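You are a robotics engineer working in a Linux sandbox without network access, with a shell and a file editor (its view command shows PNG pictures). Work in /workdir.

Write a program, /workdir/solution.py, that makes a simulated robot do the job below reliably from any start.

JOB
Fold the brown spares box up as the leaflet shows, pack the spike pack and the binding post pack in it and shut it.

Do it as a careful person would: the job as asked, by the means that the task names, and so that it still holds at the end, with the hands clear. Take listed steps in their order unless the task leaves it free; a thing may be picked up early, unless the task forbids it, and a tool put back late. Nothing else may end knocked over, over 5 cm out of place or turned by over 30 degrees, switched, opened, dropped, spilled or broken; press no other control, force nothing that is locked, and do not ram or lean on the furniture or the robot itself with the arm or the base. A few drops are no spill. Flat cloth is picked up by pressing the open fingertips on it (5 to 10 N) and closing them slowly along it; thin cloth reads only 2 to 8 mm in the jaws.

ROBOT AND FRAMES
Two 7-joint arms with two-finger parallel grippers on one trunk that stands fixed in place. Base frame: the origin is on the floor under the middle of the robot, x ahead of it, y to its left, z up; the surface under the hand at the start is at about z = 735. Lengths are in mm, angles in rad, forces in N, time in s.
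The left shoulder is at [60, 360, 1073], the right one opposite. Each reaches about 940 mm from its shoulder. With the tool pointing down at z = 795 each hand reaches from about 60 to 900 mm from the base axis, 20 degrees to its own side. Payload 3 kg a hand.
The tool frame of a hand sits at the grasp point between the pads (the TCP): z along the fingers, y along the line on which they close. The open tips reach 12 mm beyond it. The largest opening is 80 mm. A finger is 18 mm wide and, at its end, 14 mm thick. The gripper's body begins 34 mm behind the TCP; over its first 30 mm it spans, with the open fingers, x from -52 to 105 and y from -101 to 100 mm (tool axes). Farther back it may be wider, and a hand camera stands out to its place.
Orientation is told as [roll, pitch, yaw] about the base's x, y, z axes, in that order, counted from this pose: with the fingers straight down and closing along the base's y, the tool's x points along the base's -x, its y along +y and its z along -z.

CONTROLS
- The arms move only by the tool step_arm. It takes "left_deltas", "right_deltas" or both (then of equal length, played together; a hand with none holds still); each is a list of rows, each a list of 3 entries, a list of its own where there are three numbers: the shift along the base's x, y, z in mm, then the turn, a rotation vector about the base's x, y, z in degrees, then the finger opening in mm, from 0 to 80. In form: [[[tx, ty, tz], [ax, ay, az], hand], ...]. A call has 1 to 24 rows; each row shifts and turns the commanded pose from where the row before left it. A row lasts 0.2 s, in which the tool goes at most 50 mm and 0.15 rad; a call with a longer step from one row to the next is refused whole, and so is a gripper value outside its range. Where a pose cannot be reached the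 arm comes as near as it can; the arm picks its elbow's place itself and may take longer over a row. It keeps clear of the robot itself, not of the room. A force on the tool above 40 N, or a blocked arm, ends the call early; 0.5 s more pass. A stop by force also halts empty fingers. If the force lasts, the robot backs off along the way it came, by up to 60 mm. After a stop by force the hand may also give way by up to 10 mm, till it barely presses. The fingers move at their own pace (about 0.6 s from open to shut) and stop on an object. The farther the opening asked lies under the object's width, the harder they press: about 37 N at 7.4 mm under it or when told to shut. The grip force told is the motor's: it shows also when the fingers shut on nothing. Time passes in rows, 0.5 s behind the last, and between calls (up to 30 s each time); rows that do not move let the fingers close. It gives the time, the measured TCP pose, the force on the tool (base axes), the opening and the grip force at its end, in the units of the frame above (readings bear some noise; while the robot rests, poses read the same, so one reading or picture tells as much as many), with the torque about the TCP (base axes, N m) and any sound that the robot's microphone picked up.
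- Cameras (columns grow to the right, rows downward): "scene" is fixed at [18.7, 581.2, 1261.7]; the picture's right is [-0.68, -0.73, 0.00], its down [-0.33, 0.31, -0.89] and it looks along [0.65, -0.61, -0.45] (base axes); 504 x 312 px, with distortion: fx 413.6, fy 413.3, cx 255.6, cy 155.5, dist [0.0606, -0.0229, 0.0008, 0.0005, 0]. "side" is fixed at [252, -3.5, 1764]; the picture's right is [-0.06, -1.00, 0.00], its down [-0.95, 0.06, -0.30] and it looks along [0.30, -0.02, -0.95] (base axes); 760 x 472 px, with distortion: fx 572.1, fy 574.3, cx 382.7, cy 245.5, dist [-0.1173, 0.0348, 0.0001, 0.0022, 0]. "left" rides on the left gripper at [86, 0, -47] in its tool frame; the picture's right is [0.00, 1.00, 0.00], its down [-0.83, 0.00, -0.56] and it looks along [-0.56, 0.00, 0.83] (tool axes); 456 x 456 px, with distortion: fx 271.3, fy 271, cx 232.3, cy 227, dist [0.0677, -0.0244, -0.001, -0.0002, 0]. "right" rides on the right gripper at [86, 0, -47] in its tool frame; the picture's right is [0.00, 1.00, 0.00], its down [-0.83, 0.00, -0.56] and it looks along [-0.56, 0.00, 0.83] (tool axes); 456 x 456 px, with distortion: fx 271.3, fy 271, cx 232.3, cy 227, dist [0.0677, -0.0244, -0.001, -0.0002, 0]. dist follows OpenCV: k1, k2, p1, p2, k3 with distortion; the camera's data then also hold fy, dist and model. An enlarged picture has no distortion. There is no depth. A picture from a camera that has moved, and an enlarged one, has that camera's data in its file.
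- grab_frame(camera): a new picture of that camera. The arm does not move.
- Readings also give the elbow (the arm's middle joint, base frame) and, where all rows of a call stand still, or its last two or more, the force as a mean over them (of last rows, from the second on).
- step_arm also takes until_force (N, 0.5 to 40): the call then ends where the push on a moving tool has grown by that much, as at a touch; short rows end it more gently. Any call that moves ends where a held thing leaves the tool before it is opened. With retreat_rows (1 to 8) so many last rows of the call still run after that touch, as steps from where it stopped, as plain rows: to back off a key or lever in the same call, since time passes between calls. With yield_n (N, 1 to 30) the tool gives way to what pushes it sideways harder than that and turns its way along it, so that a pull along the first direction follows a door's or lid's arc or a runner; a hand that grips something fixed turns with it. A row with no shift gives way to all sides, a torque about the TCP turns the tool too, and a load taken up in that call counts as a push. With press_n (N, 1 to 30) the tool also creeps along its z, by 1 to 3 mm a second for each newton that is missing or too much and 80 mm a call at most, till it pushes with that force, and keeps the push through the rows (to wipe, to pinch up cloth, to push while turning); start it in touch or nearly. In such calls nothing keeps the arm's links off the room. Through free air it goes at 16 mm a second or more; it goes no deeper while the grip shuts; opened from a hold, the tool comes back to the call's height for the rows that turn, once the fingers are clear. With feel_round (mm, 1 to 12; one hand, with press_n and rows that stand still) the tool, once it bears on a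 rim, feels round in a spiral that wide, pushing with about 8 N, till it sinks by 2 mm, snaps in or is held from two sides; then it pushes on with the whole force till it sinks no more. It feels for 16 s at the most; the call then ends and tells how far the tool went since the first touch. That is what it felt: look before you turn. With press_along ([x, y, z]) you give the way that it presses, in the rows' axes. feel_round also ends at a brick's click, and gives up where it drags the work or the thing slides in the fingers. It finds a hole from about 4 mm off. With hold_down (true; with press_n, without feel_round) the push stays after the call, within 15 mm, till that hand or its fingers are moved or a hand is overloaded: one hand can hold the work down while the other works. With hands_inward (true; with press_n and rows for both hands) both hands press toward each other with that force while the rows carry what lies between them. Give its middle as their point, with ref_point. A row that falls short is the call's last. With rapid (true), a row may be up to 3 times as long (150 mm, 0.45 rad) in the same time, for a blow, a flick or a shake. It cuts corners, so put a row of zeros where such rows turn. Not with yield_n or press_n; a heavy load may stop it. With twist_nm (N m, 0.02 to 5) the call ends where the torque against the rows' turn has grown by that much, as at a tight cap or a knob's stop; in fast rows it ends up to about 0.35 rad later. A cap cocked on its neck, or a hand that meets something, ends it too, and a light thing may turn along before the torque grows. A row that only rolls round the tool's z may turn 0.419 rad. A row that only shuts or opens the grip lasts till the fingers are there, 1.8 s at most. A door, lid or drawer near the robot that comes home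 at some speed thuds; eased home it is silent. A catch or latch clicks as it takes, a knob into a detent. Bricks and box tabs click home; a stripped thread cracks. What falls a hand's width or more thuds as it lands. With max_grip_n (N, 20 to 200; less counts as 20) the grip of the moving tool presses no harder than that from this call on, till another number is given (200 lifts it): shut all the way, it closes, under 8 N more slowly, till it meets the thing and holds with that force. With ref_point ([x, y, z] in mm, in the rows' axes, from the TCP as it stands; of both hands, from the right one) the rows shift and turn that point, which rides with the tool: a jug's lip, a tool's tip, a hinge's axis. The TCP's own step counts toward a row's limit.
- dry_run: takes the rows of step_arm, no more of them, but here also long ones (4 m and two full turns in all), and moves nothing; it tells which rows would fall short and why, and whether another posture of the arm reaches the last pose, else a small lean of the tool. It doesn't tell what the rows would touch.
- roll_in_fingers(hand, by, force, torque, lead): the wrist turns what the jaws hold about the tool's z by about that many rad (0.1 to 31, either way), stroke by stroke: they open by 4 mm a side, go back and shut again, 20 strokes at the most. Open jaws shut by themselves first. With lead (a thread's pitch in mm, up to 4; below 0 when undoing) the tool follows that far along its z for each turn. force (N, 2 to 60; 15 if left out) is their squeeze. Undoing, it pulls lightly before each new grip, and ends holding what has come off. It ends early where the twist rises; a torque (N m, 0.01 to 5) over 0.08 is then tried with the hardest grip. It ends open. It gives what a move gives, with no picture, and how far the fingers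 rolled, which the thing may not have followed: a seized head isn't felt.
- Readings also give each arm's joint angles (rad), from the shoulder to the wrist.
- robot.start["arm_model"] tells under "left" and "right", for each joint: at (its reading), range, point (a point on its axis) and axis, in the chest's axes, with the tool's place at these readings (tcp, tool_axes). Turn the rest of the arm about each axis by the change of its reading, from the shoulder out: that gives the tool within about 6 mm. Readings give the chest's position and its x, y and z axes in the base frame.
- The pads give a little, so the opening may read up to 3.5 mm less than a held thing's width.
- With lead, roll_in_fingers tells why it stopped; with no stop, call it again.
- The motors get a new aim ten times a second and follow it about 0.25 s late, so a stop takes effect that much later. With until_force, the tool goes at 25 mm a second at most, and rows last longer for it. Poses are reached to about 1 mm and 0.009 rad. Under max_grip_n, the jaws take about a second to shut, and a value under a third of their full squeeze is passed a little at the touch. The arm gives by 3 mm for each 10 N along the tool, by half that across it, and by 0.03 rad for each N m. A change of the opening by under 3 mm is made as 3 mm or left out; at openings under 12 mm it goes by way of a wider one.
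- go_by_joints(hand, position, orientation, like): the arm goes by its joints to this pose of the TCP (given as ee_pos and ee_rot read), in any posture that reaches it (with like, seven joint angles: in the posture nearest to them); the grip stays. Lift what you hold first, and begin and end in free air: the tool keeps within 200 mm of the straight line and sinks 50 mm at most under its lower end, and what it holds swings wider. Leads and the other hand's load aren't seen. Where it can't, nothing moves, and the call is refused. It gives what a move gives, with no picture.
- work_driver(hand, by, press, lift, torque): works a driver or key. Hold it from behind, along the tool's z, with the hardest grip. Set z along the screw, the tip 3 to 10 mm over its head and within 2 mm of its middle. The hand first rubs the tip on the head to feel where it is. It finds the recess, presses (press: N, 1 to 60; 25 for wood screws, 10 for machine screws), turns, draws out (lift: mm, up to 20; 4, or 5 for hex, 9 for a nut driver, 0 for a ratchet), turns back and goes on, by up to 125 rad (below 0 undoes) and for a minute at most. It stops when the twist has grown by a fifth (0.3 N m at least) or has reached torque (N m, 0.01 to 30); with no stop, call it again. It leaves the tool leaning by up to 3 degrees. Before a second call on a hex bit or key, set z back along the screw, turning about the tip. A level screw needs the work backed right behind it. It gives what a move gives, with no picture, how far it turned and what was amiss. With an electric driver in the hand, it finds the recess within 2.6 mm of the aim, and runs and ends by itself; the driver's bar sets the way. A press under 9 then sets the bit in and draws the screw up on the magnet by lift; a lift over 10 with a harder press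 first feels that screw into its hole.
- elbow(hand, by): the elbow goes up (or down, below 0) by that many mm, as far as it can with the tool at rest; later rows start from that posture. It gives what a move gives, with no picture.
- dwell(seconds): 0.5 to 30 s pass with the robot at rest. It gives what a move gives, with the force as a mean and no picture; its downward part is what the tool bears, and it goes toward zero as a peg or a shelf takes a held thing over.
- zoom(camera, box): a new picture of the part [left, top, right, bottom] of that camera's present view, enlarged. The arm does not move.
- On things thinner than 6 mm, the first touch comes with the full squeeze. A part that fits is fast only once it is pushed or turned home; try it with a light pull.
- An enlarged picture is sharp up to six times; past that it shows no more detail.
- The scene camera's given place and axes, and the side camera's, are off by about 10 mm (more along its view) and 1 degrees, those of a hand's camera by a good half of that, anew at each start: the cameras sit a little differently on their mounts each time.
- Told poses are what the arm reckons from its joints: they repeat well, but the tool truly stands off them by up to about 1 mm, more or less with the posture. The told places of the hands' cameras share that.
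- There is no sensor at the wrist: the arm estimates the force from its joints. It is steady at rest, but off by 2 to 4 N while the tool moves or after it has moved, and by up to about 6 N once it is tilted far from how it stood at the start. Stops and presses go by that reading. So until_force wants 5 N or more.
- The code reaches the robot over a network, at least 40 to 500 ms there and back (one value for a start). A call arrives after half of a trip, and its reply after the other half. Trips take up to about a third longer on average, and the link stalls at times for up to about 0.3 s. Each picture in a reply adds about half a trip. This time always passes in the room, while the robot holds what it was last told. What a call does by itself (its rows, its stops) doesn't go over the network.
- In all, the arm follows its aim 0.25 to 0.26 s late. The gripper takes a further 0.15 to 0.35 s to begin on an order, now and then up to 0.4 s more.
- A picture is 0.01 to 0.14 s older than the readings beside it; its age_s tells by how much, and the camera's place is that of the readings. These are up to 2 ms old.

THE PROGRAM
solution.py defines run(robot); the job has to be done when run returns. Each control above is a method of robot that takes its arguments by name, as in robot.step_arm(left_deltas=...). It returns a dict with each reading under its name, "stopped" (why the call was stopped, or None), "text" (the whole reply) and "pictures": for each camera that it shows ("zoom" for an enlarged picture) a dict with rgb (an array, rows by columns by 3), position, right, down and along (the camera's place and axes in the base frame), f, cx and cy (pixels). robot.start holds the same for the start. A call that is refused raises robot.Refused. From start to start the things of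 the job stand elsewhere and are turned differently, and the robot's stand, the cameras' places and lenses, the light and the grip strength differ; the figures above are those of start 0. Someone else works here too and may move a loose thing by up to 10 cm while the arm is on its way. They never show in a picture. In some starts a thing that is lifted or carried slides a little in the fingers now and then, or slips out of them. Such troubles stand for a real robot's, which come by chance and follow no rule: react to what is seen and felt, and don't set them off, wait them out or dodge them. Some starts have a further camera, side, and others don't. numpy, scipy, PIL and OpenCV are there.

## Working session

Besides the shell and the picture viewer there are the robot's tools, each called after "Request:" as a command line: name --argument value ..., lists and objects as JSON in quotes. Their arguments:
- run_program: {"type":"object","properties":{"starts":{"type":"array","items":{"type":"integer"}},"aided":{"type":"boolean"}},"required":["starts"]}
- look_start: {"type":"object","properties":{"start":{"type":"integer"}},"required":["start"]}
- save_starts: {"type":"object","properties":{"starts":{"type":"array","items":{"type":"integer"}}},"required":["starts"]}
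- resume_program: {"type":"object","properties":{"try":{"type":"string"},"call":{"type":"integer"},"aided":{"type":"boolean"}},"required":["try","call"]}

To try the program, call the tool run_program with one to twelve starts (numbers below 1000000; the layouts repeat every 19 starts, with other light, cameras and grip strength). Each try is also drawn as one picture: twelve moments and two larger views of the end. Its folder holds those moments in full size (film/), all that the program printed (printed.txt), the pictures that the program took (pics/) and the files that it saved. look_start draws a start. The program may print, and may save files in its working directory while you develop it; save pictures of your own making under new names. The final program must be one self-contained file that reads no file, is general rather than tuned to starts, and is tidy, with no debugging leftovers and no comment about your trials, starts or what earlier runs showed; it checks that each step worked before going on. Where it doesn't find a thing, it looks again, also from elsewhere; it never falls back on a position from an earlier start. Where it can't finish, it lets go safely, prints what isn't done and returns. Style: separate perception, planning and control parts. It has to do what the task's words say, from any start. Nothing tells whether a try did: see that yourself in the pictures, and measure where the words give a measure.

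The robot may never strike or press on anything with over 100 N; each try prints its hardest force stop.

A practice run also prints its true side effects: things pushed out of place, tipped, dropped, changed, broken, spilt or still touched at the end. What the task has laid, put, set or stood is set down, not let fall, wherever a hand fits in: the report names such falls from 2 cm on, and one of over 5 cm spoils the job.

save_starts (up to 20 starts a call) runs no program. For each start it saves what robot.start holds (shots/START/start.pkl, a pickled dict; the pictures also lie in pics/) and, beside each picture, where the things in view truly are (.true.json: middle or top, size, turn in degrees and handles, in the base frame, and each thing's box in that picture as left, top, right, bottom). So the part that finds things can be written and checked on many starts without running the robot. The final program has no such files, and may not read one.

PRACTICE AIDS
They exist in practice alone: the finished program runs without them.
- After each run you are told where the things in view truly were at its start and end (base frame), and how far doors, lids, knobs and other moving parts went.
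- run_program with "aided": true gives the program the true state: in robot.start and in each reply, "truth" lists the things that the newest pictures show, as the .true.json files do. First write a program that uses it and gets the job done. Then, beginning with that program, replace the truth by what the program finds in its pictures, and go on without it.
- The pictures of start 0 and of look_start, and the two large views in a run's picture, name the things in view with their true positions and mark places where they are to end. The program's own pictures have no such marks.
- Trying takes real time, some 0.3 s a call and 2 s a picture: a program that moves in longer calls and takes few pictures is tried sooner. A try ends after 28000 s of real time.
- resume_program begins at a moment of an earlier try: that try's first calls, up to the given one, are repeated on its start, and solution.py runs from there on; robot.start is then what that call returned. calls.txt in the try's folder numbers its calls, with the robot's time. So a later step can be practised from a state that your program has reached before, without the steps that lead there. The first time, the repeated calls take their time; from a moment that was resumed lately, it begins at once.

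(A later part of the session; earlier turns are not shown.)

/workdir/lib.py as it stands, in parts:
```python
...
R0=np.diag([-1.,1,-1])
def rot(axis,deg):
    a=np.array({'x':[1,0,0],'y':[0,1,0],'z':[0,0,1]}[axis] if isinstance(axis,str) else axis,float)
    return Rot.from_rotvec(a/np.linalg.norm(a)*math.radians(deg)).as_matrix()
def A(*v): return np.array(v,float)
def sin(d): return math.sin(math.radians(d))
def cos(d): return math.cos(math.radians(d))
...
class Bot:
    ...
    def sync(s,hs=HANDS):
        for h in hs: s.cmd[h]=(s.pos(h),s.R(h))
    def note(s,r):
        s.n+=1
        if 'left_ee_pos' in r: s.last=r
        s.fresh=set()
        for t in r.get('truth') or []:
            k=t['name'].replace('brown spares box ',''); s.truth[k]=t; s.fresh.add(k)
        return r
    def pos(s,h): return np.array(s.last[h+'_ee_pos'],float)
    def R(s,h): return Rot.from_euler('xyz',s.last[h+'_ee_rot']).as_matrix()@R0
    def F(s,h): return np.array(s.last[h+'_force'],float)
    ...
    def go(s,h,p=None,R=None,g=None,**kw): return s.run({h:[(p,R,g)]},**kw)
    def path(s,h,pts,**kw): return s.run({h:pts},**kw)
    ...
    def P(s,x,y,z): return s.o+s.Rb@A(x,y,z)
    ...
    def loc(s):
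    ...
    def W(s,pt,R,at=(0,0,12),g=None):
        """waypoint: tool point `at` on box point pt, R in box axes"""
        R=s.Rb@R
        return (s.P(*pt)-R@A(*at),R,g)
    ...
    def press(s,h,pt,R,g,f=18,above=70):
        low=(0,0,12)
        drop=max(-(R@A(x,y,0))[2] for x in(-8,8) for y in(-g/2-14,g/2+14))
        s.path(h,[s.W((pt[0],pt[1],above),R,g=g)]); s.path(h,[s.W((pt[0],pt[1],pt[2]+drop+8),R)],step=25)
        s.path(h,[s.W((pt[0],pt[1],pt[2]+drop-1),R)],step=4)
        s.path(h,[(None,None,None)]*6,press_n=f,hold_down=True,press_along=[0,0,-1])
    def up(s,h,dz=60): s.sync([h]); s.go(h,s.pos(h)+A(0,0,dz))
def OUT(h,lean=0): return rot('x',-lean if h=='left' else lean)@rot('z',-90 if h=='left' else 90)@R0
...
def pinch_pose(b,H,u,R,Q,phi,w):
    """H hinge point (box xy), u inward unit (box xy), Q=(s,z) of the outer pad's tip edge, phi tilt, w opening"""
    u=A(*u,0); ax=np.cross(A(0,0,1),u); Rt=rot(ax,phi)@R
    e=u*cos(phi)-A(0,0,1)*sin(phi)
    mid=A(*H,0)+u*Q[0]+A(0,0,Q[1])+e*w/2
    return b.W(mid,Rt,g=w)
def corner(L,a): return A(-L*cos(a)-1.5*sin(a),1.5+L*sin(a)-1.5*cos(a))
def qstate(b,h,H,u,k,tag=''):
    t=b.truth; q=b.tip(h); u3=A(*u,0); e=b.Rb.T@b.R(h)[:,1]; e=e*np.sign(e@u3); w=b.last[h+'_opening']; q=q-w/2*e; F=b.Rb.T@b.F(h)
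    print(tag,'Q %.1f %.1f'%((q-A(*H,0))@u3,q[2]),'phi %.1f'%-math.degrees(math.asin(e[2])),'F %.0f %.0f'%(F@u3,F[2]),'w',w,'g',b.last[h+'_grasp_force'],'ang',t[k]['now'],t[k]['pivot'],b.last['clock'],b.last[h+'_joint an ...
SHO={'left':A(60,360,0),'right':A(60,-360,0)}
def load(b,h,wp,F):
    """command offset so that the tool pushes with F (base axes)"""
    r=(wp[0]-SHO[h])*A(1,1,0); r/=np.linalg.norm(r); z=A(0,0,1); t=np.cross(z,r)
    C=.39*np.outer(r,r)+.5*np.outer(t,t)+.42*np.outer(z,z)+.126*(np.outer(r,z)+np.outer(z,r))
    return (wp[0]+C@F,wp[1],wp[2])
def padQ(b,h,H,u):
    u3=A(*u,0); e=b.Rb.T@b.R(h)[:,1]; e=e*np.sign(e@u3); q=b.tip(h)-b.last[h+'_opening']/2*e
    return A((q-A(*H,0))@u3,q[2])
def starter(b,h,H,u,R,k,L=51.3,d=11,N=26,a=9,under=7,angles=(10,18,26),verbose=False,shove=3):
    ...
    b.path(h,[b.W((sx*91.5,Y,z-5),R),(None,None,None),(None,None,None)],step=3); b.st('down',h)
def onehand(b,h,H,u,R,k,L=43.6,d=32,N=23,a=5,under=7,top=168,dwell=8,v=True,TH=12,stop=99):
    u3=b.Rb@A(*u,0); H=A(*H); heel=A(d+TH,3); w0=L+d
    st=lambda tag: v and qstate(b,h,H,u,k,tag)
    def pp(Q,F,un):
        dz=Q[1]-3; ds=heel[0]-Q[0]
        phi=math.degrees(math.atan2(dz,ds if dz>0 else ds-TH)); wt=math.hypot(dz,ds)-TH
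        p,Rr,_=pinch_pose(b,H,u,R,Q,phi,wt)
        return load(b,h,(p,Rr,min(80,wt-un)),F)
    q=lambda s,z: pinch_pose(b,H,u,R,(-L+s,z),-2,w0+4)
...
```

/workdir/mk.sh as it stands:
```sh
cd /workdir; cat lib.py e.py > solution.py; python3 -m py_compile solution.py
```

Request:
resume_program --try "runs/045_start6" --call 148 --aided true

```text
start 6: the program ran to its end; ended at 353 s after 15 calls; force stops 0; side effects: spares box lid is still touched; picture: runs/050_start6/film.png
truly, at the start (base frame, mm): brown spares box middle [590.0, -136.0, 736.0], turned 179.0 degrees; spike pack middle [610.0, 122.0, 746.0], turned -73.0 degrees; brown spares box inside top [590.0, -137.0, 738.0], turned 179.0 degrees; binding post pack middle [762.0, 206.0, 746.0], turned 168.0 degrees; oak diffuser block middle [630.0, 445.0, 760.0], turned -85.0 degrees; brown spares box right back ear middle [471.0, -246.0, 736.0], turned to 0.0 degrees (shut 90.0, open 0.0); brown spares box back wall middle [588.0, -248.0, 736.0], turned to -0.0 degrees (shut 90.0, open 0.0); brown spares box right side middle [472.0, -134.0, 736.0], turned to -0.0 degrees (shut 90.0, open 0.0); brown spares box right lid wing middle [479.0, -357.0, 736.0], turned to 0.0 degrees (shut 90.0, open 0.0); cherry diffuser block middle [755.0, 445.0, 775.0], turned -86.0 degrees; oak diffuser block middle [630.0, 525.0, 780.0], turned -90.0 degrees; brown spares box lid middle [586.0, -355.0, 736.0], turned to 0.0 degrees (shut 90.0, open 0.0); brown spares box inner wall middle [592.0, 34.0, 736.0], turned to -0.0 degrees (shut 90.0, open 0.0); brown spares box wall top middle [592.0, 5.0, 736.0], turned to -0.0 degrees (shut 90.0, open 0.0); brown spares box right front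 ear middle [474.0, -21.0, 736.0], turned to -0.0 degrees (shut 90.0, open 0.0); brown spares box left back ear middle [705.0, -249.0, 736.0], turned to 0.0 degrees (shut 90.0, open 0.0)
truly, at the end (base frame, mm): brown spares box middle [603.0, -134.0, 737.0], turned -180.0 degrees; spike pack middle [610.0, 122.0, 746.0], turned -73.0 degrees; brown spares box inside top [603.0, -136.0, 738.0], turned -180.0 degrees; binding post pack middle [762.0, 206.0, 746.0], turned 168.0 degrees; brown spares box right lid wing middle [499.0, -358.0, 742.0], turned to 16.5 degrees (shut 90.0, open 0.0); brown spares box lid middle [605.0, -354.0, 736.0], turned to 0.0 degrees (shut 90.0, open 0.0); brown spares box lid flap middle [606.0, -456.0, 737.0], turned to 0.2 degrees (shut 90.0, open 0.0); brown spares box right back ear middle [541.0, -220.0, 762.0], turned to 85.8 degrees (shut 90.0, open 0.0); brown spares box back wall middle [604.0, -247.0, 737.0], turned to -0.0 degrees (shut 90.0, open 0.0); brown spares box left lid wing middle [712.0, -356.0, 737.0], turned to 0.1 degrees (shut 90.0, open 0.0); brown spares box wall top middle [603.0, -51.0, 788.0], turned to 79.7 degrees (shut 90.0, open 0.0); brown spares box front wall middle [603.0, -48.0, 762.0], turned to 89.5 degrees (shut 90.0, open 0.0); brown spares box left back ear middle [667.0, -219.0, 762.0], turned to 85.6 degrees (shut 90.0, open 0.0); brown spares box inner wall middle [603.0, -55.0, 764.0], turned to 99.3 degrees (shut 90.0, open 0.0); brown spares box right side middle [512.0, -135.0, 762.0], turned to 89.5 degrees (shut 90.0, open 0.0); brown spares box left side middle [695.0, -134.0, 762.0], turned to 90.1 degrees (shut 90.0, open 0.0)
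truly, parts that move: brown spares box right back ear turns from 90 (shut) to 0 (open) degrees: 0 at the start, 0 to 85.8 on the way, 85.8 at the end; brown spares box back wall turns from 90 (shut) to 0 (open) degrees: -0 at the start, -0.1 to -0 on the way, -0 at the end; brown spares box right side turns from 90 (shut) to 0 (open) degrees: -0 at the start, -0 to 89.5 on the way, 89.5 at the end; brown spares box right lid wing turns from 90 (shut) to 0 (open) degrees: 0 at the start, 0 to 39.6 on the way, 16.5 at the end; brown spares box lid turns from 90 (shut) to 0 (open) degrees: 0 at the start, 0 to 0.1 on the way, 0 at the end; brown spares box inner wall turns from 90 (shut) to 0 (open) degrees: -0 at the start, -0 to 99.4 on the way, 99.3 at the end; brown spares box wall top turns from 90 (shut) to 0 (open) degrees: -0 at the start, -0 to 79.7 on the way, 79.7 at the end; brown spares box right front ear turns from 90 (shut) to 0 (open) degrees: -0 at the start, -0 to 89.6 on the way, 89.6 at the end
press Q -44.0 -1.4 phi -3.2 F -1 21 w 76.6 g 0.1 ang 0.2 [507.0, -355.0, 736.0] 325.9 [-0.169, 0.463, 0.072, 2.552, -0.365, 0.079, -1.299]
shut Q -42.4 -1.3 phi -3.1 F -5 20 w 74.7 g 12.7 ang 0.2 [507.0, -355.0, 736.0] 327.7 [-0.171, 0.463, 0.073, 2.546, -0.365, 0.086, -1.299]
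30 Q -37.5 19.8 phi 12.2 F -7 17 w 71.0 g 10.7 ang 29.4 [508.0, -355.0, 736.0] 330.0 [-0.291, 0.466, 0.234, 2.382, -0.234, 0.531, -1.414]
free Q -48.4 6.8 phi -1.9 F -1 0 w 79.9 g 0.1 ang 10.2 [510.0, -355.0, 736.0] 332.6 [-0.209, 0.433, 0.113, 2.555, -0.361, 0.131, -1.309]
press Q -43.7 -1.0 phi -2.9 F -3 19 w 75.8 g 0.1 ang 10.2 [510.0, -355.0, 736.0] 334.8 [-0.18, 0.461, 0.08, 2.546, -0.38, 0.091, -1.29]
shut Q -39.2 -0.8 phi -3.0 F -3 20 w 70.7 g 5.1 ang 10.3 [510.0, -355.0, 736.0] 335.9 [-0.178, 0.463, 0.08, 2.541, -0.379, 0.093, -1.29]
20 Q -38.0 7.3 phi 3.3 F -3 16 w 68.8 g 9.0 ang 21.7 [510.0, -355.0, 736.0] 342.1 [-0.265, 0.456, 0.183, 2.484, -0.312, 0.279, -1.354]
30 Q -35.8 12.6 phi 8.0 F -5 16 w 64.8 g 5.7 ang 29.6 [510.0, -355.0, 736.0] 344.4 [-0.286, 0.459, 0.218, 2.433, -0.274, 0.412, -1.384]
40 Q -32.0 19.1 phi 13.1 F -7 18 w 62.2 g 7.1 ang 39.6 [511.0, -355.0, 736.0] 350.4 [-0.298, 0.473, 0.243, 2.367, -0.239, 0.557, -1.414]
48 Q -25.8 22.3 phi 17.8 F -7 16 w 53.3 g 0.1 ang 16.5 [519.0, -355.0, 736.0] 351.8 [-0.297, 0.497, 0.251, 2.3, -0.215, 0.682, -1.424]
56 Q -18.5 24.0 phi 21.6 F -4 13 w 45.5 g 0.1 ang 16.5 [518.0, -355.0, 736.0] 353.1 [-0.295, 0.525, 0.255, 2.236, -0.202, 0.785, -1.438]
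```

```bash
cd /workdir && python3 - <<'EOF'
s=open('lib.py').read()
i=s.index("def onehand")
s=s[:i]+'''def onehand(b,h,H,u,R,k,L=43.6,d=32,N=23,a=3,under=7,top=168,dwell=8,v=True,TH=13):
    u3=b.Rb@A(*u,0); H=A(*H); heel=A(d+TH,3); w0=L+d; Z=A(0,0,1); ax=np.cross(Z,u3)
    st=lambda tag: v and qstate(b,h,H,u,k,tag)
    def pp(Q,F,un):
        dz=Q[1]-3; ds=heel[0]-Q[0]
        phi=math.degrees(math.atan2(dz,ds if dz>0 else ds-TH)); wt=math.hypot(dz,ds)-TH
        p,Rr,_=pinch_pose(b,H,u,R,Q,phi,wt)
        return load(b,h,(p,Rr,min(80,wt-un)),F)
    q=lambda s,z: pinch_pose(b,H,u,R,(-L+s,z),-2,w0+4)
    dn=A(0,0,-N); F=dn+u3*a; still=[(None,None,None)]
    def edge(th,o):
        c=corner(L,th); ph=math.atan2(c[1]-o-3,heel[0]-c[0]); return c-o*A(math.sin(ph),math.cos(ph))
    def ein(): e=b.R(h)[:,1]; return e*np.sign(e@u3)
    phi=lambda: -math.degrees(math.asin(ein()[2]))
    def step(dphi,dw):
        w=b.last[h+'_opening']; e=ein(); hp=b.pos(h)+b.R(h)@A(0,0,12)+e*(w/2+TH)
        p,Rr=b.cmd[h]; F=b.F(h); T=rot(ax,dphi)
        p=p+e*dw/2+Z*np.clip(.3*(F[2]-19),-1.5,1.5)+u3*np.clip(.2*(F@u3+2),-1,1)
        wc=b.grip[h]-dw
        b.path(h,[(p,None,wc)]+still*(dw>0)+([(hp+T@(p-hp),T@Rr,wc)] if dphi else []),step=2,ang=1.3)
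    b.path(h,[q(-6,60),q(-6,8)],step=25); b.sync([h])
    b.path(h,[q(-6,.7),q(-3,.7),pp(A(-L-1,.9),dn,0)],step=3); st('press')
    b.path(h,[pp(edge(0,-.9),F,under)]+still*2); st('shut')
    b.path(h,[pp(edge(th,-.9),F,under) for th in(10,20,30)],step=5,ang=3); st(30)
    b.path(h,[pp(edge(12,-.9),A(0,0,0),under)],step=4,ang=4)
    b.path(h,[q(-5,7)]+still*2,step=4); st('free')
    b.path(h,[q(-5,.7),q(-2,.7),pp(A(-L,.9),dn,0)],step=3); st('press')
    b.path(h,[pp(edge(8,5),F,under)]+still*2); st('shut')
    while phi()<25:
        g=b.last[h+'_grasp_force']
        if g<1.5: st('lost'); return False
        step(min(5,26-phi()) if phi()>10 else 6.5,3*(g<10)); st('up')
    while b.last[h+'_opening']>20:
        step(0,5); st('in')
    Q=padQ(b,h,H,u); w=b.last[h+'_opening']
    b.path(h,[pinch_pose(b,H,u,R,Q+A(1,-1),16,w),pinch_pose(b,H,u,R,Q+A(2,-2),8,w+10),pinch_pose(b,H,u,R,Q+A(3,-3),0,w+20)],step=5,ang=4.5); st('open')
    for t in(155,top):
        b.path(h,[load(b,h,pinch_pose(b,H,u,R,corner(27,t),0,w+20),A(0,0,-10))],step=3); st(t)
    b.note(b.r.dwell(seconds=dwell))
    b.path(h,[pinch_pose(b,H,u,R,corner(27,t),0,w+20) for t in(150,130,110,90)]+[pinch_pose(b,H,u,R,(-12,30),0,w+20),pinch_pose(b,H,u,R,(-12,70),0,w+20)],step=8); st('free')
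    return True
'''
s=s.replace(",b.last['clock'],b.last[h+'_joint angles'])",")")
open('lib.py','w').write(s)
EOF
cat > e.py <<'EOF'
def run(robot):
    b=Bot(robot); b.grip['right']=0; b.loc(); h='right'
    b.path(h,[(None,None,40)]+[(None,None,None)]*3); b.up(h,80); b.loc()
    onehand(b,h,(-87,-235),(1,0),OUT(h),'right lid wing')
EOF
sh mk.sh
```

```text
(no output)
```

Request:
resume_program --try "runs/045_start6" --call 148 --aided true

```text
start 6: the program ran to its end; ended at 371 s after 27 calls; force stops 1, the hardest at 40 N; side effects: none; picture: runs/051_start6/film.png
truly, at the start (base frame, mm): brown spares box middle [590.0, -136.0, 736.0], turned 179.0 degrees; spike pack middle [610.0, 122.0, 746.0], turned -73.0 degrees; brown spares box inside top [590.0, -137.0, 738.0], turned 179.0 degrees; binding post pack middle [762.0, 206.0, 746.0], turned 168.0 degrees; oak diffuser block middle [630.0, 445.0, 760.0], turned -85.0 degrees; brown spares box right back ear middle [471.0, -246.0, 736.0], turned to 0.0 degrees (shut 90.0, open 0.0); brown spares box back wall middle [588.0, -248.0, 736.0], turned to -0.0 degrees (shut 90.0, open 0.0); brown spares box right side middle [472.0, -134.0, 736.0], turned to -0.0 degrees (shut 90.0, open 0.0); brown spares box right lid wing middle [479.0, -357.0, 736.0], turned to 0.0 degrees (shut 90.0, open 0.0); cherry diffuser block middle [755.0, 445.0, 775.0], turned -86.0 degrees; oak diffuser block middle [630.0, 525.0, 780.0], turned -90.0 degrees; brown spares box lid middle [586.0, -355.0, 736.0], turned to 0.0 degrees (shut 90.0, open 0.0); brown spares box inner wall middle [592.0, 34.0, 736.0], turned to -0.0 degrees (shut 90.0, open 0.0); brown spares box wall top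 middle [592.0, 5.0, 736.0], turned to -0.0 degrees (shut 90.0, open 0.0); brown spares box right front ear middle [474.0, -21.0, 736.0], turned to -0.0 degrees (shut 90.0, open 0.0); brown spares box left back ear middle [705.0, -249.0, 736.0], turned to 0.0 degrees (shut 90.0, open 0.0)
truly, at the end (base frame, mm): brown spares box middle [606.0, -132.0, 737.0], turned -178.0 degrees; spike pack middle [610.0, 122.0, 746.0], turned -73.0 degrees; brown spares box inside top [606.0, -134.0, 738.0], turned -178.0 degrees; binding post pack middle [762.0, 206.0, 746.0], turned 168.0 degrees; brown spares box right lid wing middle [508.0, -358.0, 745.0], turned to 25.8 degrees (shut 90.0, open 0.0); brown spares box lid middle [613.0, -351.0, 736.0], turned to 0.0 degrees (shut 90.0, open 0.0); brown spares box lid flap middle [616.0, -454.0, 737.0], turned to 0.5 degrees (shut 90.0, open 0.0); brown spares box right back ear middle [545.0, -219.0, 762.0], turned to 85.8 degrees (shut 90.0, open 0.0); brown spares box back wall middle [609.0, -244.0, 737.0], turned to -0.0 degrees (shut 90.0, open 0.0); brown spares box wall top middle [603.0, -49.0, 788.0], turned to 79.7 degrees (shut 90.0, open 0.0); brown spares box front wall middle [603.0, -45.0, 762.0], turned to 89.5 degrees (shut 90.0, open 0.0); brown spares box inner wall middle [603.0, -52.0, 764.0], turned to 99.3 degrees (shut 90.0, open 0.0); brown spares box left lid wing middle [720.0, -351.0, 737.0], turned to 0.2 degrees (shut 90.0, open 0.0); brown spares box left back ear middle [672.0, -216.0, 762.0], turned to 85.5 degrees (shut 90.0, open 0.0); brown spares box right side middle [514.0, -135.0, 762.0], turned to 89.5 degrees (shut 90.0, open 0.0); brown spares box left side middle [697.0, -129.0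, 762.0], turned to 90.0 degrees (shut 90.0, open 0.0)
truly, parts that move: brown spares box right back ear turns from 90 (shut) to 0 (open) degrees: 0 at the start, 0 to 85.8 on the way, 85.8 at the end; brown spares box back wall turns from 90 (shut) to 0 (open) degrees: -0 at the start, -0.1 to -0 on the way, -0 at the end; brown spares box right side turns from 90 (shut) to 0 (open) degrees: -0 at the start, -0 to 89.5 on the way, 89.5 at the end; brown spares box right lid wing turns from 90 (shut) to 0 (open) degrees: 0 at the start, 0 to 69.9 on the way, 25.8 at the end; brown spares box lid turns from 90 (shut) to 0 (open) degrees: 0 at the start, 0 to 0.1 on the way, 0 at the end; brown spares box inner wall turns from 90 (shut) to 0 (open) degrees: -0 at the start, -0 to 99.4 on the way, 99.3 at the end; brown spares box wall top turns from 90 (shut) to 0 (open) degrees: -0 at the start, -0 to 79.7 on the way, 79.7 at the end; brown spares box right front ear turns from 90 (shut) to 0 (open) degrees: -0 at the start, -0 to 89.6 on the way, 89.6 at the end
press Q -44.0 -1.4 phi -3.2 F -1 21 w 76.6 g 0.1 ang 0.2 [507.0, -355.0, 736.0]
shut Q -42.6 -1.1 phi -3.1 F -4 20 w 74.7 g 12.8 ang 0.1 [507.0, -354.0, 736.0]
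30 Q -38.2 19.6 phi 12.1 F -7 18 w 71.0 g 11.2 ang 29.0 [507.0, -354.0, 736.0]
free Q -48.1 6.8 phi -2.0 F -1 0 w 79.2 g 0.1 ang 10.6 [511.0, -355.0, 736.0]
press Q -42.7 -1.6 phi -3.2 F -2 19 w 75.1 g 0.1 ang 10.6 [510.0, -355.0, 736.0]
shut Q -39.6 -0.8 phi -3.0 F -2 18 w 70.7 g 5.5 ang 11.1 [509.0, -355.0, 736.0]
up Q -38.1 7.5 phi 3.4 F -0 16 w 69.2 g 7.9 ang 22.6 [509.0, -355.0, 736.0]
up Q -35.3 15.0 phi 9.7 F -3 16 w 65.9 g 8.0 ang 34.0 [510.0, -355.0, 736.0]
up Q -29.9 23.1 phi 16.4 F -2 19 w 62.2 g 5.2 ang 47.6 [510.0, -355.0, 736.0]
up Q -24.7 28.2 phi 21.4 F -1 17 w 58.5 g 4.0 ang 58.1 [510.0, -355.0, 736.0]
up Q -19.4 32.1 phi 26.3 F 1 19 w 54.8 g 2.6 ang 67.7 [510.0, -355.0, 736.0]
in Q -17.6 32.6 phi 27.3 F -5 25 w 52.2 g 7.9 ang 69.9 [510.0, -355.0, 736.0]
  ! stopped in row 2 (right hand): the force on the tool passed its limit at 40 N (the readings are from after the stop); the commanded pose is now the measured one
in Q -12.3 29.0 phi 27.4 F 1 2 w 42.2 g 0.0 ang 34.7 [528.0, -354.0, 736.0]
in Q -7.6 26.1 phi 27.3 F -2 7 w 37.0 g 0.1 ang 34.7 [528.0, -354.0, 736.0]
in Q -2.5 23.3 phi 27.1 F -3 10 w 31.4 g 0.1 ang 34.7 [529.0, -354.0, 736.0]
in Q 1.5 20.5 phi 27.4 F -5 13 w 26.3 g 0.1 ang 34.7 [529.0, -354.0, 736.0]
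in Q 6.0 17.6 phi 27.1 F -5 17 w 20.7 g 0.1 ang 34.7 [528.0, -354.0, 736.0]
in Q 10.6 15.4 phi 27.2 F -3 16 w 15.5 g 0.0 ang 34.7 [528.0, -354.0, 736.0]
open Q 13.4 13.1 phi -0.1 F -2 1 w 35.5 g 0.1 ang 25.1 [526.0, -354.0, 736.0]
155 Q 22.5 9.6 phi 0.0 F -1 2 w 35.5 g 0.2 ang 25.8 [526.0, -354.0, 736.0]
168 Q 24.0 6.2 phi 0.3 F -4 7 w 36.3 g 1.3 ang 19.4 [526.0, -354.0, 736.0]
free Q -12.0 70.0 phi -0.1 F -1 1 w 35.5 g 0.1 ang 25.8 [526.0, -354.0, 736.0]
```

```bash
cd /workdir && cat lay.py | head -30; python3 - <<'EOF'
import json,glob,numpy as np
for n in range(19):
    T={}
    for f in glob.glob(f'shots/{n}/pics/*.true.json'):
        d=json.load(open(f))
        d=d if isinstance(d,list) else d.get('things',d)
        for t in d: T.setdefault(t['name']+(str(int(t['centre'][2])) if 'block' in t['name'] else ''),t)
    g=lambda k: T.get(k)
    bx=g('brown spares box'); s=f"{n:2d} box {bx['centre'][0]:.0f} {bx['centre'][1]:.0f} yaw {(bx['yaw']%360)-180:.0f} |"
    for k in('spike pack','binding post pack'):
        t=g(k); s+=f" {t['centre'][0]:.0f},{t['centre'][1]:.0f},{t['yaw']:.0f}" if t else ' -'
    s+=' |'
    for k,t in T.items():
        if 'box' not in k and 'pack' not in k: s+=f" {k[:6]}:{t['centre'][0]:.0f},{t['centre'][1]:.0f}"
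    print(s)
EOF
```

```text
import json,glob,numpy as np
for n in range(19):
    T={}
    for f in glob.glob(f'shots/{n}/pics/*.true.json'):
        for t in json.load(open(f))['things']: T.setdefault(t['name'],[]).append(t)
    b=T['brown spares box'][0]; c=np.array(b['centre'][:2]); y=(b['yaw']-180+180)%360-180
    a=np.radians(y); R=np.array([[np.cos(a),-np.sin(a)],[np.sin(a),np.cos(a)]])
    s=f"{n:2d} box {c} yaw {y:4.0f} dL {np.hypot(*(c-[60,360])):.0f}"
    for k in('spike pack','binding post pack'):
        p=np.array(T[k][0]['centre'][:2]); s+=f" {k[:2]} {p} rel {(R.T@(p-c)).round()}"
    if 'leaflet' in T: s+=' leaf '+str({tuple(t['centre'][:2]) for t in T['leaflet']})
    print(s)
 0 box 650 -81 yaw -3 | 758,241,121 526,225,145 | oak di:580,545 cherry:705,545 oak di:580,625
 1 box 686 -162 yaw -17 | 844,124,-135 633,112,3 | oak di:680,395 cherry:805,395 oak di:680,475
 2 box 517 -8 yaw -40 | 630,215,-90 467,288,-109 | oak di:530,495 cherry:655,495 oak di:530,575
 3 box 588 -169 yaw 2 | 704,99,-17 493,144,16 |
 4 box 514 -276 yaw -29 | 533,135,-153 560,37,142 |
 5 box 476 -204 yaw 10 | 511,76,121 389,77,69 | cherry:605,395 oak di:480,395
 6 box 590 -136 yaw -1 | 610,122,-73 762,206,168 | oak di:630,445 cherry:755,445 oak di:630,525
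 7 box 565 -260 yaw -24 | 511,108,-12 592,2,55 | oak di:530,345 cherry:655,345
 8 box 570 -54 yaw 11 | 701,182,-140 613,308,-113 |
 9 box 495 -193 yaw 11 | 636,62,-97 552,175,32 | cherry:655,395 oak di:530,395 oak di:530,475
10 box 515 -132 yaw 12 | 601,86,172 544,173,-165 | cherry:655,395 oak di:530,395 oak di:530,475 walnut:655,475
11 box 625 -142 yaw -15 | 806,79,94 793,228,111 | oak di:630,395 cherry:755,395 oak di:630,475
12 box 679 -163 yaw -23 | 742,172,-82 599,105,-49 | oak di:630,395 cherry:755,395
13 box 591 -16 yaw 4 | 731,188,151 606,299,28 |
14 box 582 -217 yaw 5 | 630,85,-44 519,104,141 | cherry:705,345 oak di:580,345 oak di:580,425 walnut:705,425
15 box 550 -196 yaw -5 | 649,53,-62 498,145,-2 | leafle:811,0
16 box 587 -109 yaw 3 | 449,266,14 653,179,167 | cherry:655,495 oak di:530,495 oak di:530,575 walnut:655,575
17 box 498 -147 yaw -5 | 663,117,39 524,103,-177 | oak di:530,395 cherry:655,395 leafle:868,-452
18 box 682 -202 yaw 4 | 712,129,34 576,70,-38 | oak di:630,345 cherry:755,345 oak di:630,425
```

```bash
cd /workdir && python3 - <<'EOF'
s=open('lib.py').read()
a=s.index("        p=p+e*dw/2+Z*np.clip"); z=s.index("    b.path(h,[q(-6,60),q(-6,8)],step=25); b.sync([h])",a)
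s=s[:a]+'''        p1=p+Z*np.clip(.3*(F[2]-20),-1.5,2)+u3*np.clip(.2*(F@u3+3),-1,1)
        p=p1+e*dw/2; wc=b.grip[h]-dw
        b.path(h,[(p1,None,wc),(p,None,wc)]+([(hp+T@(p-hp),T@Rr,wc)] if dphi else []),step=2.5,ang=1.4)
'''+s[z:]
s=s.replace('''    while b.last[h+'_opening']>20:
        step(0,5); st('in')
''','''    while phi()>12: step(-5,3.1); st('dn')
    while b.last[h+'_opening']>37: step(0,3.1); st('in')
    while phi()<23: step(5,3.1); st('up')
    while b.last[h+'_opening']>20: step(0,3.1); st('in')
''')
open('lib.py','w').write(s)
EOF
sh mk.sh
```

```text
(no output)
```

Request:
resume_program --try "runs/045_start6" --call 148 --aided true

```text
start 6: the program crashed; ended at 393 s after 33 calls; force stops 0; side effects: spares box lid is still touched; spares box right dust is still touched; picture: runs/052_start6/film.png
truly, at the start (base frame, mm): brown spares box middle [590.0, -136.0, 736.0], turned 179.0 degrees; spike pack middle [610.0, 122.0, 746.0], turned -73.0 degrees; brown spares box inside top [590.0, -137.0, 738.0], turned 179.0 degrees; binding post pack middle [762.0, 206.0, 746.0], turned 168.0 degrees; oak diffuser block middle [630.0, 445.0, 760.0], turned -85.0 degrees; brown spares box right back ear middle [471.0, -246.0, 736.0], turned to 0.0 degrees (shut 90.0, open 0.0); brown spares box back wall middle [588.0, -248.0, 736.0], turned to -0.0 degrees (shut 90.0, open 0.0); brown spares box right side middle [472.0, -134.0, 736.0], turned to -0.0 degrees (shut 90.0, open 0.0); brown spares box right lid wing middle [479.0, -357.0, 736.0], turned to 0.0 degrees (shut 90.0, open 0.0); cherry diffuser block middle [755.0, 445.0, 775.0], turned -86.0 degrees; oak diffuser block middle [630.0, 525.0, 780.0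], turned -90.0 degrees; brown spares box lid middle [586.0, -355.0, 736.0], turned to 0.0 degrees (shut 90.0, open 0.0); brown spares box inner wall middle [592.0, 34.0, 736.0], turned to -0.0 degrees (shut 90.0, open 0.0); brown spares box wall top middle [592.0, 5.0, 736.0], turned to -0.0 degrees (shut 90.0, open 0.0); brown spares box right front ear middle [474.0, -21.0, 736.0], turned to -0.0 degrees (shut 90.0, open 0.0); brown spares box left back ear middle [705.0, -249.0, 736.0], turned to 0.0 degrees (shut 90.0, open 0.0)
truly, at the end (base frame, mm): brown spares box middle [623.0, -135.0, 737.0], turned -179.0 degrees; spike pack middle [610.0, 122.0, 746.0], turned -73.0 degrees; brown spares box inside top [623.0, -137.0, 738.0], turned -179.0 degrees; binding post pack middle [762.0, 206.0, 746.0], turned 168.0 degrees; brown spares box right lid wing middle [524.0, -359.0, 750.0], turned to 41.5 degrees (shut 90.0, open 0.0); brown spares box lid middle [626.0, -355.0, 736.0], turned to 0.1 degrees (shut 90.0, open 0.0); brown spares box lid flap middle [627.0, -457.0, 737.0], turned to 0.3 degrees (shut 90.0, open 0.0); brown spares box back wall middle [625.0, -248.0, 737.0], turned to -0.1 degrees (shut 90.0, open 0.0); brown spares box wall top middle [622.0, -52.0, 788.0], turned to 79.8 degrees (shut 90.0, open 0.0); brown spares box left lid wing middle [733.0, -357.0, 737.0], turned to 0.2 degrees (shut 90.0, open 0.0); brown spares box front wall middle [622.0, -49.0, 762.0], turned to 89.5 degrees (shut 90.0, open 0.0); brown spares box inner wall middle [622.0, -56.0, 764.0], turned to 99.3 degrees (shut 90.0, open 0.0); brown spares box left back ear middle [687.0, -220.0, 762.0], turned to 85.5 degrees (shut 90.0, open 0.0); brown spares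 box right side middle [532.0, -136.0, 762.0], turned to 89.5 degrees (shut 90.0, open 0.0); brown spares box left side middle [715.0, -134.0, 762.0], turned to 90.0 degrees (shut 90.0, open 0.0); oak diffuser block middle [630.0, 445.0, 760.0], turned -85.0 degrees
truly, parts that move: brown spares box right back ear turns from 90 (shut) to 0 (open) degrees: 0 at the start, 0 to 85.8 on the way, 85.8 at the end; brown spares box back wall turns from 90 (shut) to 0 (open) degrees: -0 at the start, -0.1 to -0 on the way, -0.1 at the end; brown spares box right side turns from 90 (shut) to 0 (open) degrees: -0 at the start, -0 to 89.5 on the way, 89.5 at the end; brown spares box right lid wing turns from 90 (shut) to 0 (open) degrees: 0 at the start, 0 to 65.5 on the way, 41.5 at the end; brown spares box lid turns from 90 (shut) to 0 (open) degrees: 0 at the start, 0 to 0.1 on the way, 0.1 at the end; brown spares box inner wall turns from 90 (shut) to 0 (open) degrees: -0 at the start, -0 to 99.4 on the way, 99.3 at the end; brown spares box wall top turns from 90 (shut) to 0 (open) degrees: -0 at the start, -0 to 79.8 on the way, 79.8 at the end; brown spares box right front ear turns from 90 (shut) to 0 (open) degrees: -0 at the start, -0 to 89.6 on the way, 89.6 at the end
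, -355.0, 736.0]
in Q -19.7 14.6 phi 12.1 F -10 23 w 47.0 g 12.0 ang 26.9 [527.0, -355.0, 736.0]
in Q -17.2 14.0 phi 11.9 F -6 18 w 43.3 g 12.1 ang 26.2 [530.0, -355.0, 736.0]
in Q -14.8 13.1 phi 12.0 F -8 21 w 40.0 g 10.1 ang 24.8 [532.0, -355.0, 736.0]
in Q -12.6 12.9 phi 12.2 F -9 21 w 36.6 g 10.3 ang 24.6 [535.0, -355.0, 736.0]
up Q -10.7 16.8 phi 17.2 F -7 24 w 34.8 g 12.1 ang 30.3 [535.0, -355.0, 736.0]
up Q -7.7 20.4 phi 22.2 F -6 20 w 32.6 g 16.3 ang 35.8 [536.0, -355.0, 736.0]
up Q -5.5 23.7 phi 27.1 F -6 21 w 31.4 g 19.2 ang 41.2 [537.0, -355.0, 736.0]
in Q -5.4 23.7 phi 27.3 F -9 24 w 31.4 g 18.5 ang 41.3 [537.0, -355.0, 736.0]
in Q -5.4 23.8 phi 27.3 F -8 21 w 31.4 g 17.8 ang 41.4 [537.0, -355.0, 736.0]
in Q -5.2 23.8 phi 27.3 F -9 24 w 31.4 g 18.3 ang 41.4 [537.0, -356.0, 736.0]
in Q -4.5 24.0 phi 27.4 F -8 21 w 31.4 g 18.7 ang 41.5 [538.0, -356.0, 736.0]
in Q -4.5 24.0 phi 27.4 F -8 22 w 31.4 g 18.4 ang 41.4 [538.0, -356.0, 736.0]
in Q -3.6 23.8 phi 27.4 F -9 25 w 31.4 g 18.8 ang 41.5 [538.0, -356.0, 736.0]
in Q -2.9 23.8 phi 27.4 F -7 22 w 31.4 g 18.3 ang 41.5 [539.0, -356.0, 736.0]
Traceback (most recent call last):
  File "solution.py", line 269, in run
    onehand(b,h,(-87,-235),(1,0),OUT(h),'right lid wing')
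    ~~~~~~~^^^^^^^^^^^^^^^^^^^^^^^^^^^^^^^^^^^^^^^^^^^^^^
  File "solution.py", line 258, in onehand
    while b.last[h+'_opening']>20: step(0,3.1); st('in')
                                   ~~~~^^^^^^^
  File "solution.py", line 242, in step
    b.path(h,[(p1,None,wc),(p,None,wc)]+([(hp+T@(p-hp),T@Rr,wc)] if dphi else []),step=2.5,ang=1.4)
    ~~~~~~^^^^^^^^^^^^^^^^^^^^^^^^^^^^^^^^^^^^^^^^^^^^^^^^^^^^^^^^^^^^^^^^^^^^^^^^^^^^^^^^^^^^^^^^^
  File "solution.py", line 63, in path
    def path(s,h,pts,**kw): return s.run({h:pts},**kw)
                                   ~~~~~^^^^^^^^^^^^^^
  File "solution.py", line 52, in run
    r=s.note(s.r.step_arm(**{h+'_deltas':out[h][k:k+24] for h in out},**kw))
             ~~~~~~~~~~~~^^^^^^^^^^^^^^^^^^^^^^^^^^^^^^^^^^^^^^^^^^^^^^^^^^
Refused: -2.5032027920123787 is not a number from 0 to 80
```

```bash
cd /workdir && head -22 runs/052_start6/printed.txt | tail -16
```

```text
up Q -37.7 7.6 phi 3.6 F -1 16 w 68.1 g 5.5 ang 22.5 [510.0, -355.0, 736.0]
up Q -34.6 15.1 phi 9.8 F -3 19 w 65.9 g 7.7 ang 34.0 [510.0, -355.0, 736.0]
up Q -29.9 22.5 phi 16.4 F -4 19 w 60.3 g 2.2 ang 46.2 [511.0, -355.0, 736.0]
up Q -25.2 27.5 phi 21.3 F -2 18 w 57.4 g 2.6 ang 55.7 [511.0, -355.0, 736.0]
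up Q -19.7 31.5 phi 26.2 F -1 20 w 54.0 g 1.4 ang 65.5 [511.0, -355.0, 736.0]
dn Q -22.7 28.4 phi 22.3 F -8 29 w 55.5 g 11.5 ang 59.2 [511.0, -355.0, 736.0]
dn Q -20.0 19.4 phi 17.0 F -8 19 w 46.6 g 2.3 ang 33.5 [525.0, -355.0, 736.0]
dn Q -20.2 14.4 phi 11.8 F -9 21 w 47.4 g 7.7 ang 26.6 [526.0, -355.0, 736.0]
in Q -19.7 14.6 phi 12.1 F -10 23 w 47.0 g 12.0 ang 26.9 [527.0, -355.0, 736.0]
in Q -17.2 14.0 phi 11.9 F -6 18 w 43.3 g 12.1 ang 26.2 [530.0, -355.0, 736.0]
in Q -14.8 13.1 phi 12.0 F -8 21 w 40.0 g 10.1 ang 24.8 [532.0, -355.0, 736.0]
in Q -12.6 12.9 phi 12.2 F -9 21 w 36.6 g 10.3 ang 24.6 [535.0, -355.0, 736.0]
up Q -10.7 16.8 phi 17.2 F -7 24 w 34.8 g 12.1 ang 30.3 [535.0, -355.0, 736.0]
up Q -7.7 20.4 phi 22.2 F -6 20 w 32.6 g 16.3 ang 35.8 [536.0, -355.0, 736.0]
up Q -5.5 23.7 phi 27.1 F -6 21 w 31.4 g 19.2 ang 41.2 [537.0, -355.0, 736.0]
in Q -5.4 23.7 phi 27.3 F -9 24 w 31.4 g 18.5 ang 41.3 [537.0, -355.0, 736.0]
```

```bash
cd /workdir
python3 - <<'EOF'
s=open('lib.py').read()
i=s.index("def onehand")
s=s[:i]+'''def overfold(b,h,H,u,R,k,L,top,w=80,a0=14,pre=3.5,off=7,dwell=8):
    pp=lambda Q,phi=0: pinch_pose(b,H,u,R,Q,phi,w)
    st=lambda tag: qstate(b,h,H,u,k,tag)
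    def Q(a):
        if a<=90: return corner(L-pre*cos(a)**.5,a)-A(0,off)
        return corner(L-off-5*min(1,(a-90)/60),a)
    b.path(h,[pp((-L-7,20),-3)],step=15); b.sync([h])
    b.path(h,[pp((-L-7,2.5),-3),pp(Q(a0),-3)],step=4); st('pre')
    b.path(h,[pp(Q(a),-3) for a in(22,30,38)],step=4); st(38)
    b.path(h,[pp(Q(a),-3) for a in(48,58,68,79)]+[pp(Q(90))],step=4); st(90)
    b.path(h,[pp(Q(a)) for a in range(100,151,10)],step=5); st(150)
    b.path(h,[pp(Q(a)) for a in np.linspace(150,top,4)[1:]],step=3); st(top)
    if dwell: b.note(b.r.dwell(seconds=dwell))
    b.path(h,[pp(Q(a)) for a in range(165,89,-15)]+[pp((-14,L-7)),pp((-14,L+25))],step=8); st('free')
'''
open('lib.py','w').write(s)
EOF
cat > e.py <<'EOF'
def run(robot):
    b=Bot(robot); b.grip['right']=0; b.grip['left']=0; b.loc(); h='right'
    b.path(h,[(None,None,40)]+[(None,None,None)]*3); b.up(h,80)
    b.go('left',b.pos('left')+A(0,0,-1),b.R('left'),step=3); b.sync()
    b.go('left',b.pos('left')+A(0,50,0),step=8); b.st('dragged'); b.loc()
    b.go('left',b.pos('left')+A(0,0,-4),step=2); b.st('down')
    starter(b,h,(0,-300),(0,1),R0,'lid flap',L=43,d=14,shove=1,angles=(10,20,30,36),verbose=True); b.loc()
    overfold(b,h,(0,-300),(0,1),R0,'lid flap',43,182,w=50); b.st('flap')
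    b.path('left',[(None,None,40)]+[(None,None,None)]*3); b.up('left',70); b.loc()
    b.go(h,b.P(-100,-250,100),b.Rb@OUT(h,4))
    b.path('left',[b.W((0,20,100),OUT('left',4),g=45)])
    b.press('left',(0,-132,3),OUT('left',4),45,19,above=90); b.st('hold')
    for sx,k in((-1,'right lid wing'),(1,'left lid wing')):
        b.loc()
        starter(b,h,(sx*87,-240),(-sx,0),OUT(h,4),k,L=43.6,d=14,shove=1,angles=(10,20,30,36),verbose=True); b.loc()
        overfold(b,h,(sx*87,-240),(-sx,0),OUT(h,4),k,43.6,174,w=50); b.st(k)
EOF
sh mk.sh
```

```text
(no output)
```

Request:
resume_program --try "runs/045_start6" --call 145 --aided true

```text
start 6: the program ran to its end; ended at 461 s after 67 calls; force stops 0; side effects: spares box back is still touched; picture: runs/053_start6/film.png
truly, at the start (base frame, mm): brown spares box middle [590.0, -136.0, 736.0], turned 179.0 degrees; spike pack middle [610.0, 122.0, 746.0], turned -73.0 degrees; brown spares box inside top [590.0, -137.0, 738.0], turned 179.0 degrees; binding post pack middle [762.0, 206.0, 746.0], turned 168.0 degrees; oak diffuser block middle [630.0, 445.0, 760.0], turned -85.0 degrees; brown spares box right back ear middle [471.0, -246.0, 736.0], turned to 0.0 degrees (shut 90.0, open 0.0); brown spares box back wall middle [588.0, -248.0, 736.0], turned to -0.0 degrees (shut 90.0, open 0.0); brown spares box right side middle [472.0, -134.0, 736.0], turned to -0.0 degrees (shut 90.0, open 0.0); brown spares box right lid wing middle [479.0, -357.0, 736.0], turned to 0.0 degrees (shut 90.0, open 0.0); cherry diffuser block middle [755.0, 445.0, 775.0], turned -86.0 degrees; oak diffuser block middle [630.0, 525.0, 780.0], turned -90.0 degrees; brown spares box lid middle [586.0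, -355.0, 736.0], turned to 0.0 degrees (shut 90.0, open 0.0); brown spares box inner wall middle [592.0, 34.0, 736.0], turned to -0.0 degrees (shut 90.0, open 0.0); brown spares box wall top middle [592.0, 5.0, 736.0], turned to -0.0 degrees (shut 90.0, open 0.0); brown spares box right front ear middle [474.0, -21.0, 736.0], turned to -0.0 degrees (shut 90.0, open 0.0); brown spares box left back ear middle [705.0, -249.0, 736.0], turned to 0.0 degrees (shut 90.0, open 0.0)
truly, at the end (base frame, mm): brown spares box middle [602.0, -92.0, 736.0], turned -179.0 degrees; spike pack middle [610.0, 122.0, 746.0], turned -73.0 degrees; brown spares box inside top [602.0, -94.0, 738.0], turned -179.0 degrees; binding post pack middle [762.0, 206.0, 746.0], turned 168.0 degrees; brown spares box back wall middle [603.0, -204.0, 736.0], turned to -0.0 degrees (shut 90.0, open 0.0); brown spares box left lid wing middle [688.0, -313.0, 756.0], turned to 101.7 degrees (shut 90.0, open 0.0); brown spares box right back ear middle [540.0, -178.0, 762.0], turned to 85.7 degrees (shut 90.0, open 0.0); brown spares box left back ear middle [666.0, -176.0, 762.0], turned to 85.5 degrees (shut 90.0, open 0.0); brown spares box lid middle [605.0, -311.0, 736.0], turned to 0.1 degrees (shut 90.0, open 0.0); brown spares box lid flap middle [606.0, -388.0, 757.0], turned to 102.8 degrees (shut 90.0, open 0.0); brown spares box right lid wing middle [522.0, -316.0, 756.0], turned to 100.4 degrees (shut 90.0, open 0.0); brown spares box right side middle [510.0, -93.0, 762.0], turned to 89.2 degrees (shut 90.0, open 0.0); brown spares box left side middle [693.0, -91.0, 762.0], turned to 90.0 degrees (shut 90.0, open 0.0); brown spares box inner wall middle [601.0, -12.0, 762.0], turned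 to 89.7 degrees (shut 90.0, open 0.0); brown spares box wall top middle [601.0, -8.0, 788.0], turned to 89.5 degrees (shut 90.0, open 0.0); brown spares box front wall middle [601.0, -5.0, 762.0], turned to 89.4 degrees (shut 90.0, open 0.0)
truly, parts that move: brown spares box right back ear turns from 90 (shut) to 0 (open) degrees: 0 at the start, 0 to 85.9 on the way, 85.7 at the end; brown spares box back wall turns from 90 (shut) to 0 (open) degrees: -0 at the start, -0.7 to 0.6 on the way, -0 at the end; brown spares box right side turns from 90 (shut) to 0 (open) degrees: -0 at the start, -0 to 89.4 on the way, 89.2 at the end; brown spares box right lid wing turns from 90 (shut) to 0 (open) degrees: 0 at the start, 0 to 168.7 on the way, 100.4 at the end; brown spares box lid turns from 90 (shut) to 0 (open) degrees: 0 at the start, 0 to 3.4 on the way, 0.1 at the end; brown spares box inner wall turns from 90 (shut) to 0 (open) degrees: -0 at the start, -0 to 109.4 on the way, 89.7 at the end; brown spares box wall top turns from 90 (shut) to 0 (open) degrees: -0 at the start, -0 to 89.8 on the way, 89.5 at the end; brown spares box right front ear turns from 90 (shut) to 0 (open) degrees: -0 at the start, -0 to 89.9 on the way, 89.6 at the end
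86 FL=103 box 604 -92 737 179 0
[31] hold [  -3.7 -132.6    3.1] F [-4.  6. 18.] FW=89 IW=90 WT=90 RS=89 RB=86 RF~90 LS=90 LB=86 FL=103 box 605 -92 736 179 0
press Q -44.6 -1.5 phi -4.5 F -6 27 w 58.5 g 1.6 ang 0.4 [514.0, -310.0, 736.0]
shut Q -44.5 -1.5 phi -4.4 F -13 24 w 58.5 g 16.2 ang 0.4 [514.0, -310.0, 736.0]
th 10 Q -42.8 5.8 phi 2.4 F -12 22 w 56.6 g 13.2 ang 7.0 [514.0, -310.0, 736.0]
th 20 Q -41.7 12.0 phi 8.4 F -12 21 w 55.9 g 12.1 ang 15.5 [514.0, -310.0, 736.0]
th 30 Q -39.0 19.1 phi 15.1 F -12 23 w 54.4 g 12.6 ang 25.7 [514.0, -310.0, 736.0]
th 36 Q -36.9 23.0 phi 18.7 F -14 24 w 52.9 g 12.1 ang 31.5 [514.0, -310.0, 736.0]
free Q -49.8 14.6 phi 6.8 F -0 0 w 72.2 g 0.1 ang 12.7 [517.0, -311.0, 736.0]
pre Q -41.9 1.9 phi -2.5 F -4 1 w 51.1 g 2.1 ang 12.3 [517.0, -311.0, 736.0]
38 Q -36.4 17.1 phi -2.5 F -6 -2 w 51.4 g 3.5 ang 25.1 [519.0, -311.0, 741.0]
90 Q -3.8 37.8 phi 0.5 F -5 -0 w 51.1 g 1.9 ang 76.3 [524.0, -313.0, 739.0]
150 Q 26.2 20.8 phi 0.3 F -2 7 w 50.3 g 1.1 ang 137.0 [524.0, -313.0, 736.0]
174 Q 32.6 8.9 phi 0.1 F 1 6 w 49.6 g 0.1 ang 167.7 [524.0, -313.0, 736.0]
free Q -14.5 68.2 phi 0.0 F -1 0 w 50.0 g 0.0 ang 100.5 [524.0, -313.0, 737.0]
[49] right lid wing [  -3.5 -131.5    3.2] F [ 5.  2. 20.] FW=89 IW=90 WT=90 RS=89 RB=86 RF~90 LS=90 LB=86 RW=100 FL=103 box 602 -90 736 -178 0
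press Q -45.4 1.4 phi -2.1 F -2 22 w 58.1 g 0.1 ang 0.2 [697.0, -306.0, 736.0]
shut Q -42.4 1.4 phi -2.0 F -8 22 w 55.9 g 10.0 ang 0.1 [697.0, -306.0, 736.0]
th 10 Q -41.5 6.9 phi 3.5 F -12 19 w 55.5 g 9.4 ang 7.6 [696.0, -306.0, 736.0]
th 20 Q -40.2 13.4 phi 9.5 F -11 17 w 55.1 g 8.4 ang 16.4 [696.0, -307.0, 736.0]
th 30 Q -36.8 19.9 phi 15.8 F -13 17 w 52.5 g 9.1 ang 25.8 [695.0, -307.0, 736.0]
th 36 Q -34.2 24.3 phi 19.7 F -13 16 w 51.8 g 7.7 ang 32.1 [695.0, -307.0, 736.0]
free Q -49.8 14.4 phi 6.8 F 1 0 w 71.8 g 0.0 ang 10.2 [695.0, -307.0, 736.0]
pre Q -41.3 4.8 phi -2.6 F -4 1 w 51.1 g 2.7 ang 12.4 [695.0, -307.0, 736.0]
38 Q -35.4 19.6 phi -2.6 F -8 0 w 51.4 g 3.7 ang 27.7 [693.0, -309.0, 739.0]
90 Q -2.0 39.4 phi 0.2 F -2 -0 w 50.7 g 1.7 ang 84.4 [692.0, -310.0, 737.0]
150 Q 26.1 21.9 phi 0.6 F -1 6 w 50.0 g 0.1 ang 140.8 [692.0, -310.0, 736.0]
174 Q 31.9 9.0 phi 0.4 F 4 5 w 49.6 g 0.0 ang 168.6 [692.0, -310.0, 736.0]
free Q -12.9 69.3 phi 0.1 F 2 0 w 50.0 g 0.1 ang 101.7 [692.0, -310.0, 736.0]
[67] left lid wing [  -7.3 -134.2    3.1] F [-2.  2. 19.] FW=89 IW=90 WT=90 RS=89 RB=86 RF~90 LS=90 LB=86 RW=100 LW=102 FL=103 box 602 -92 736 -179 0
```

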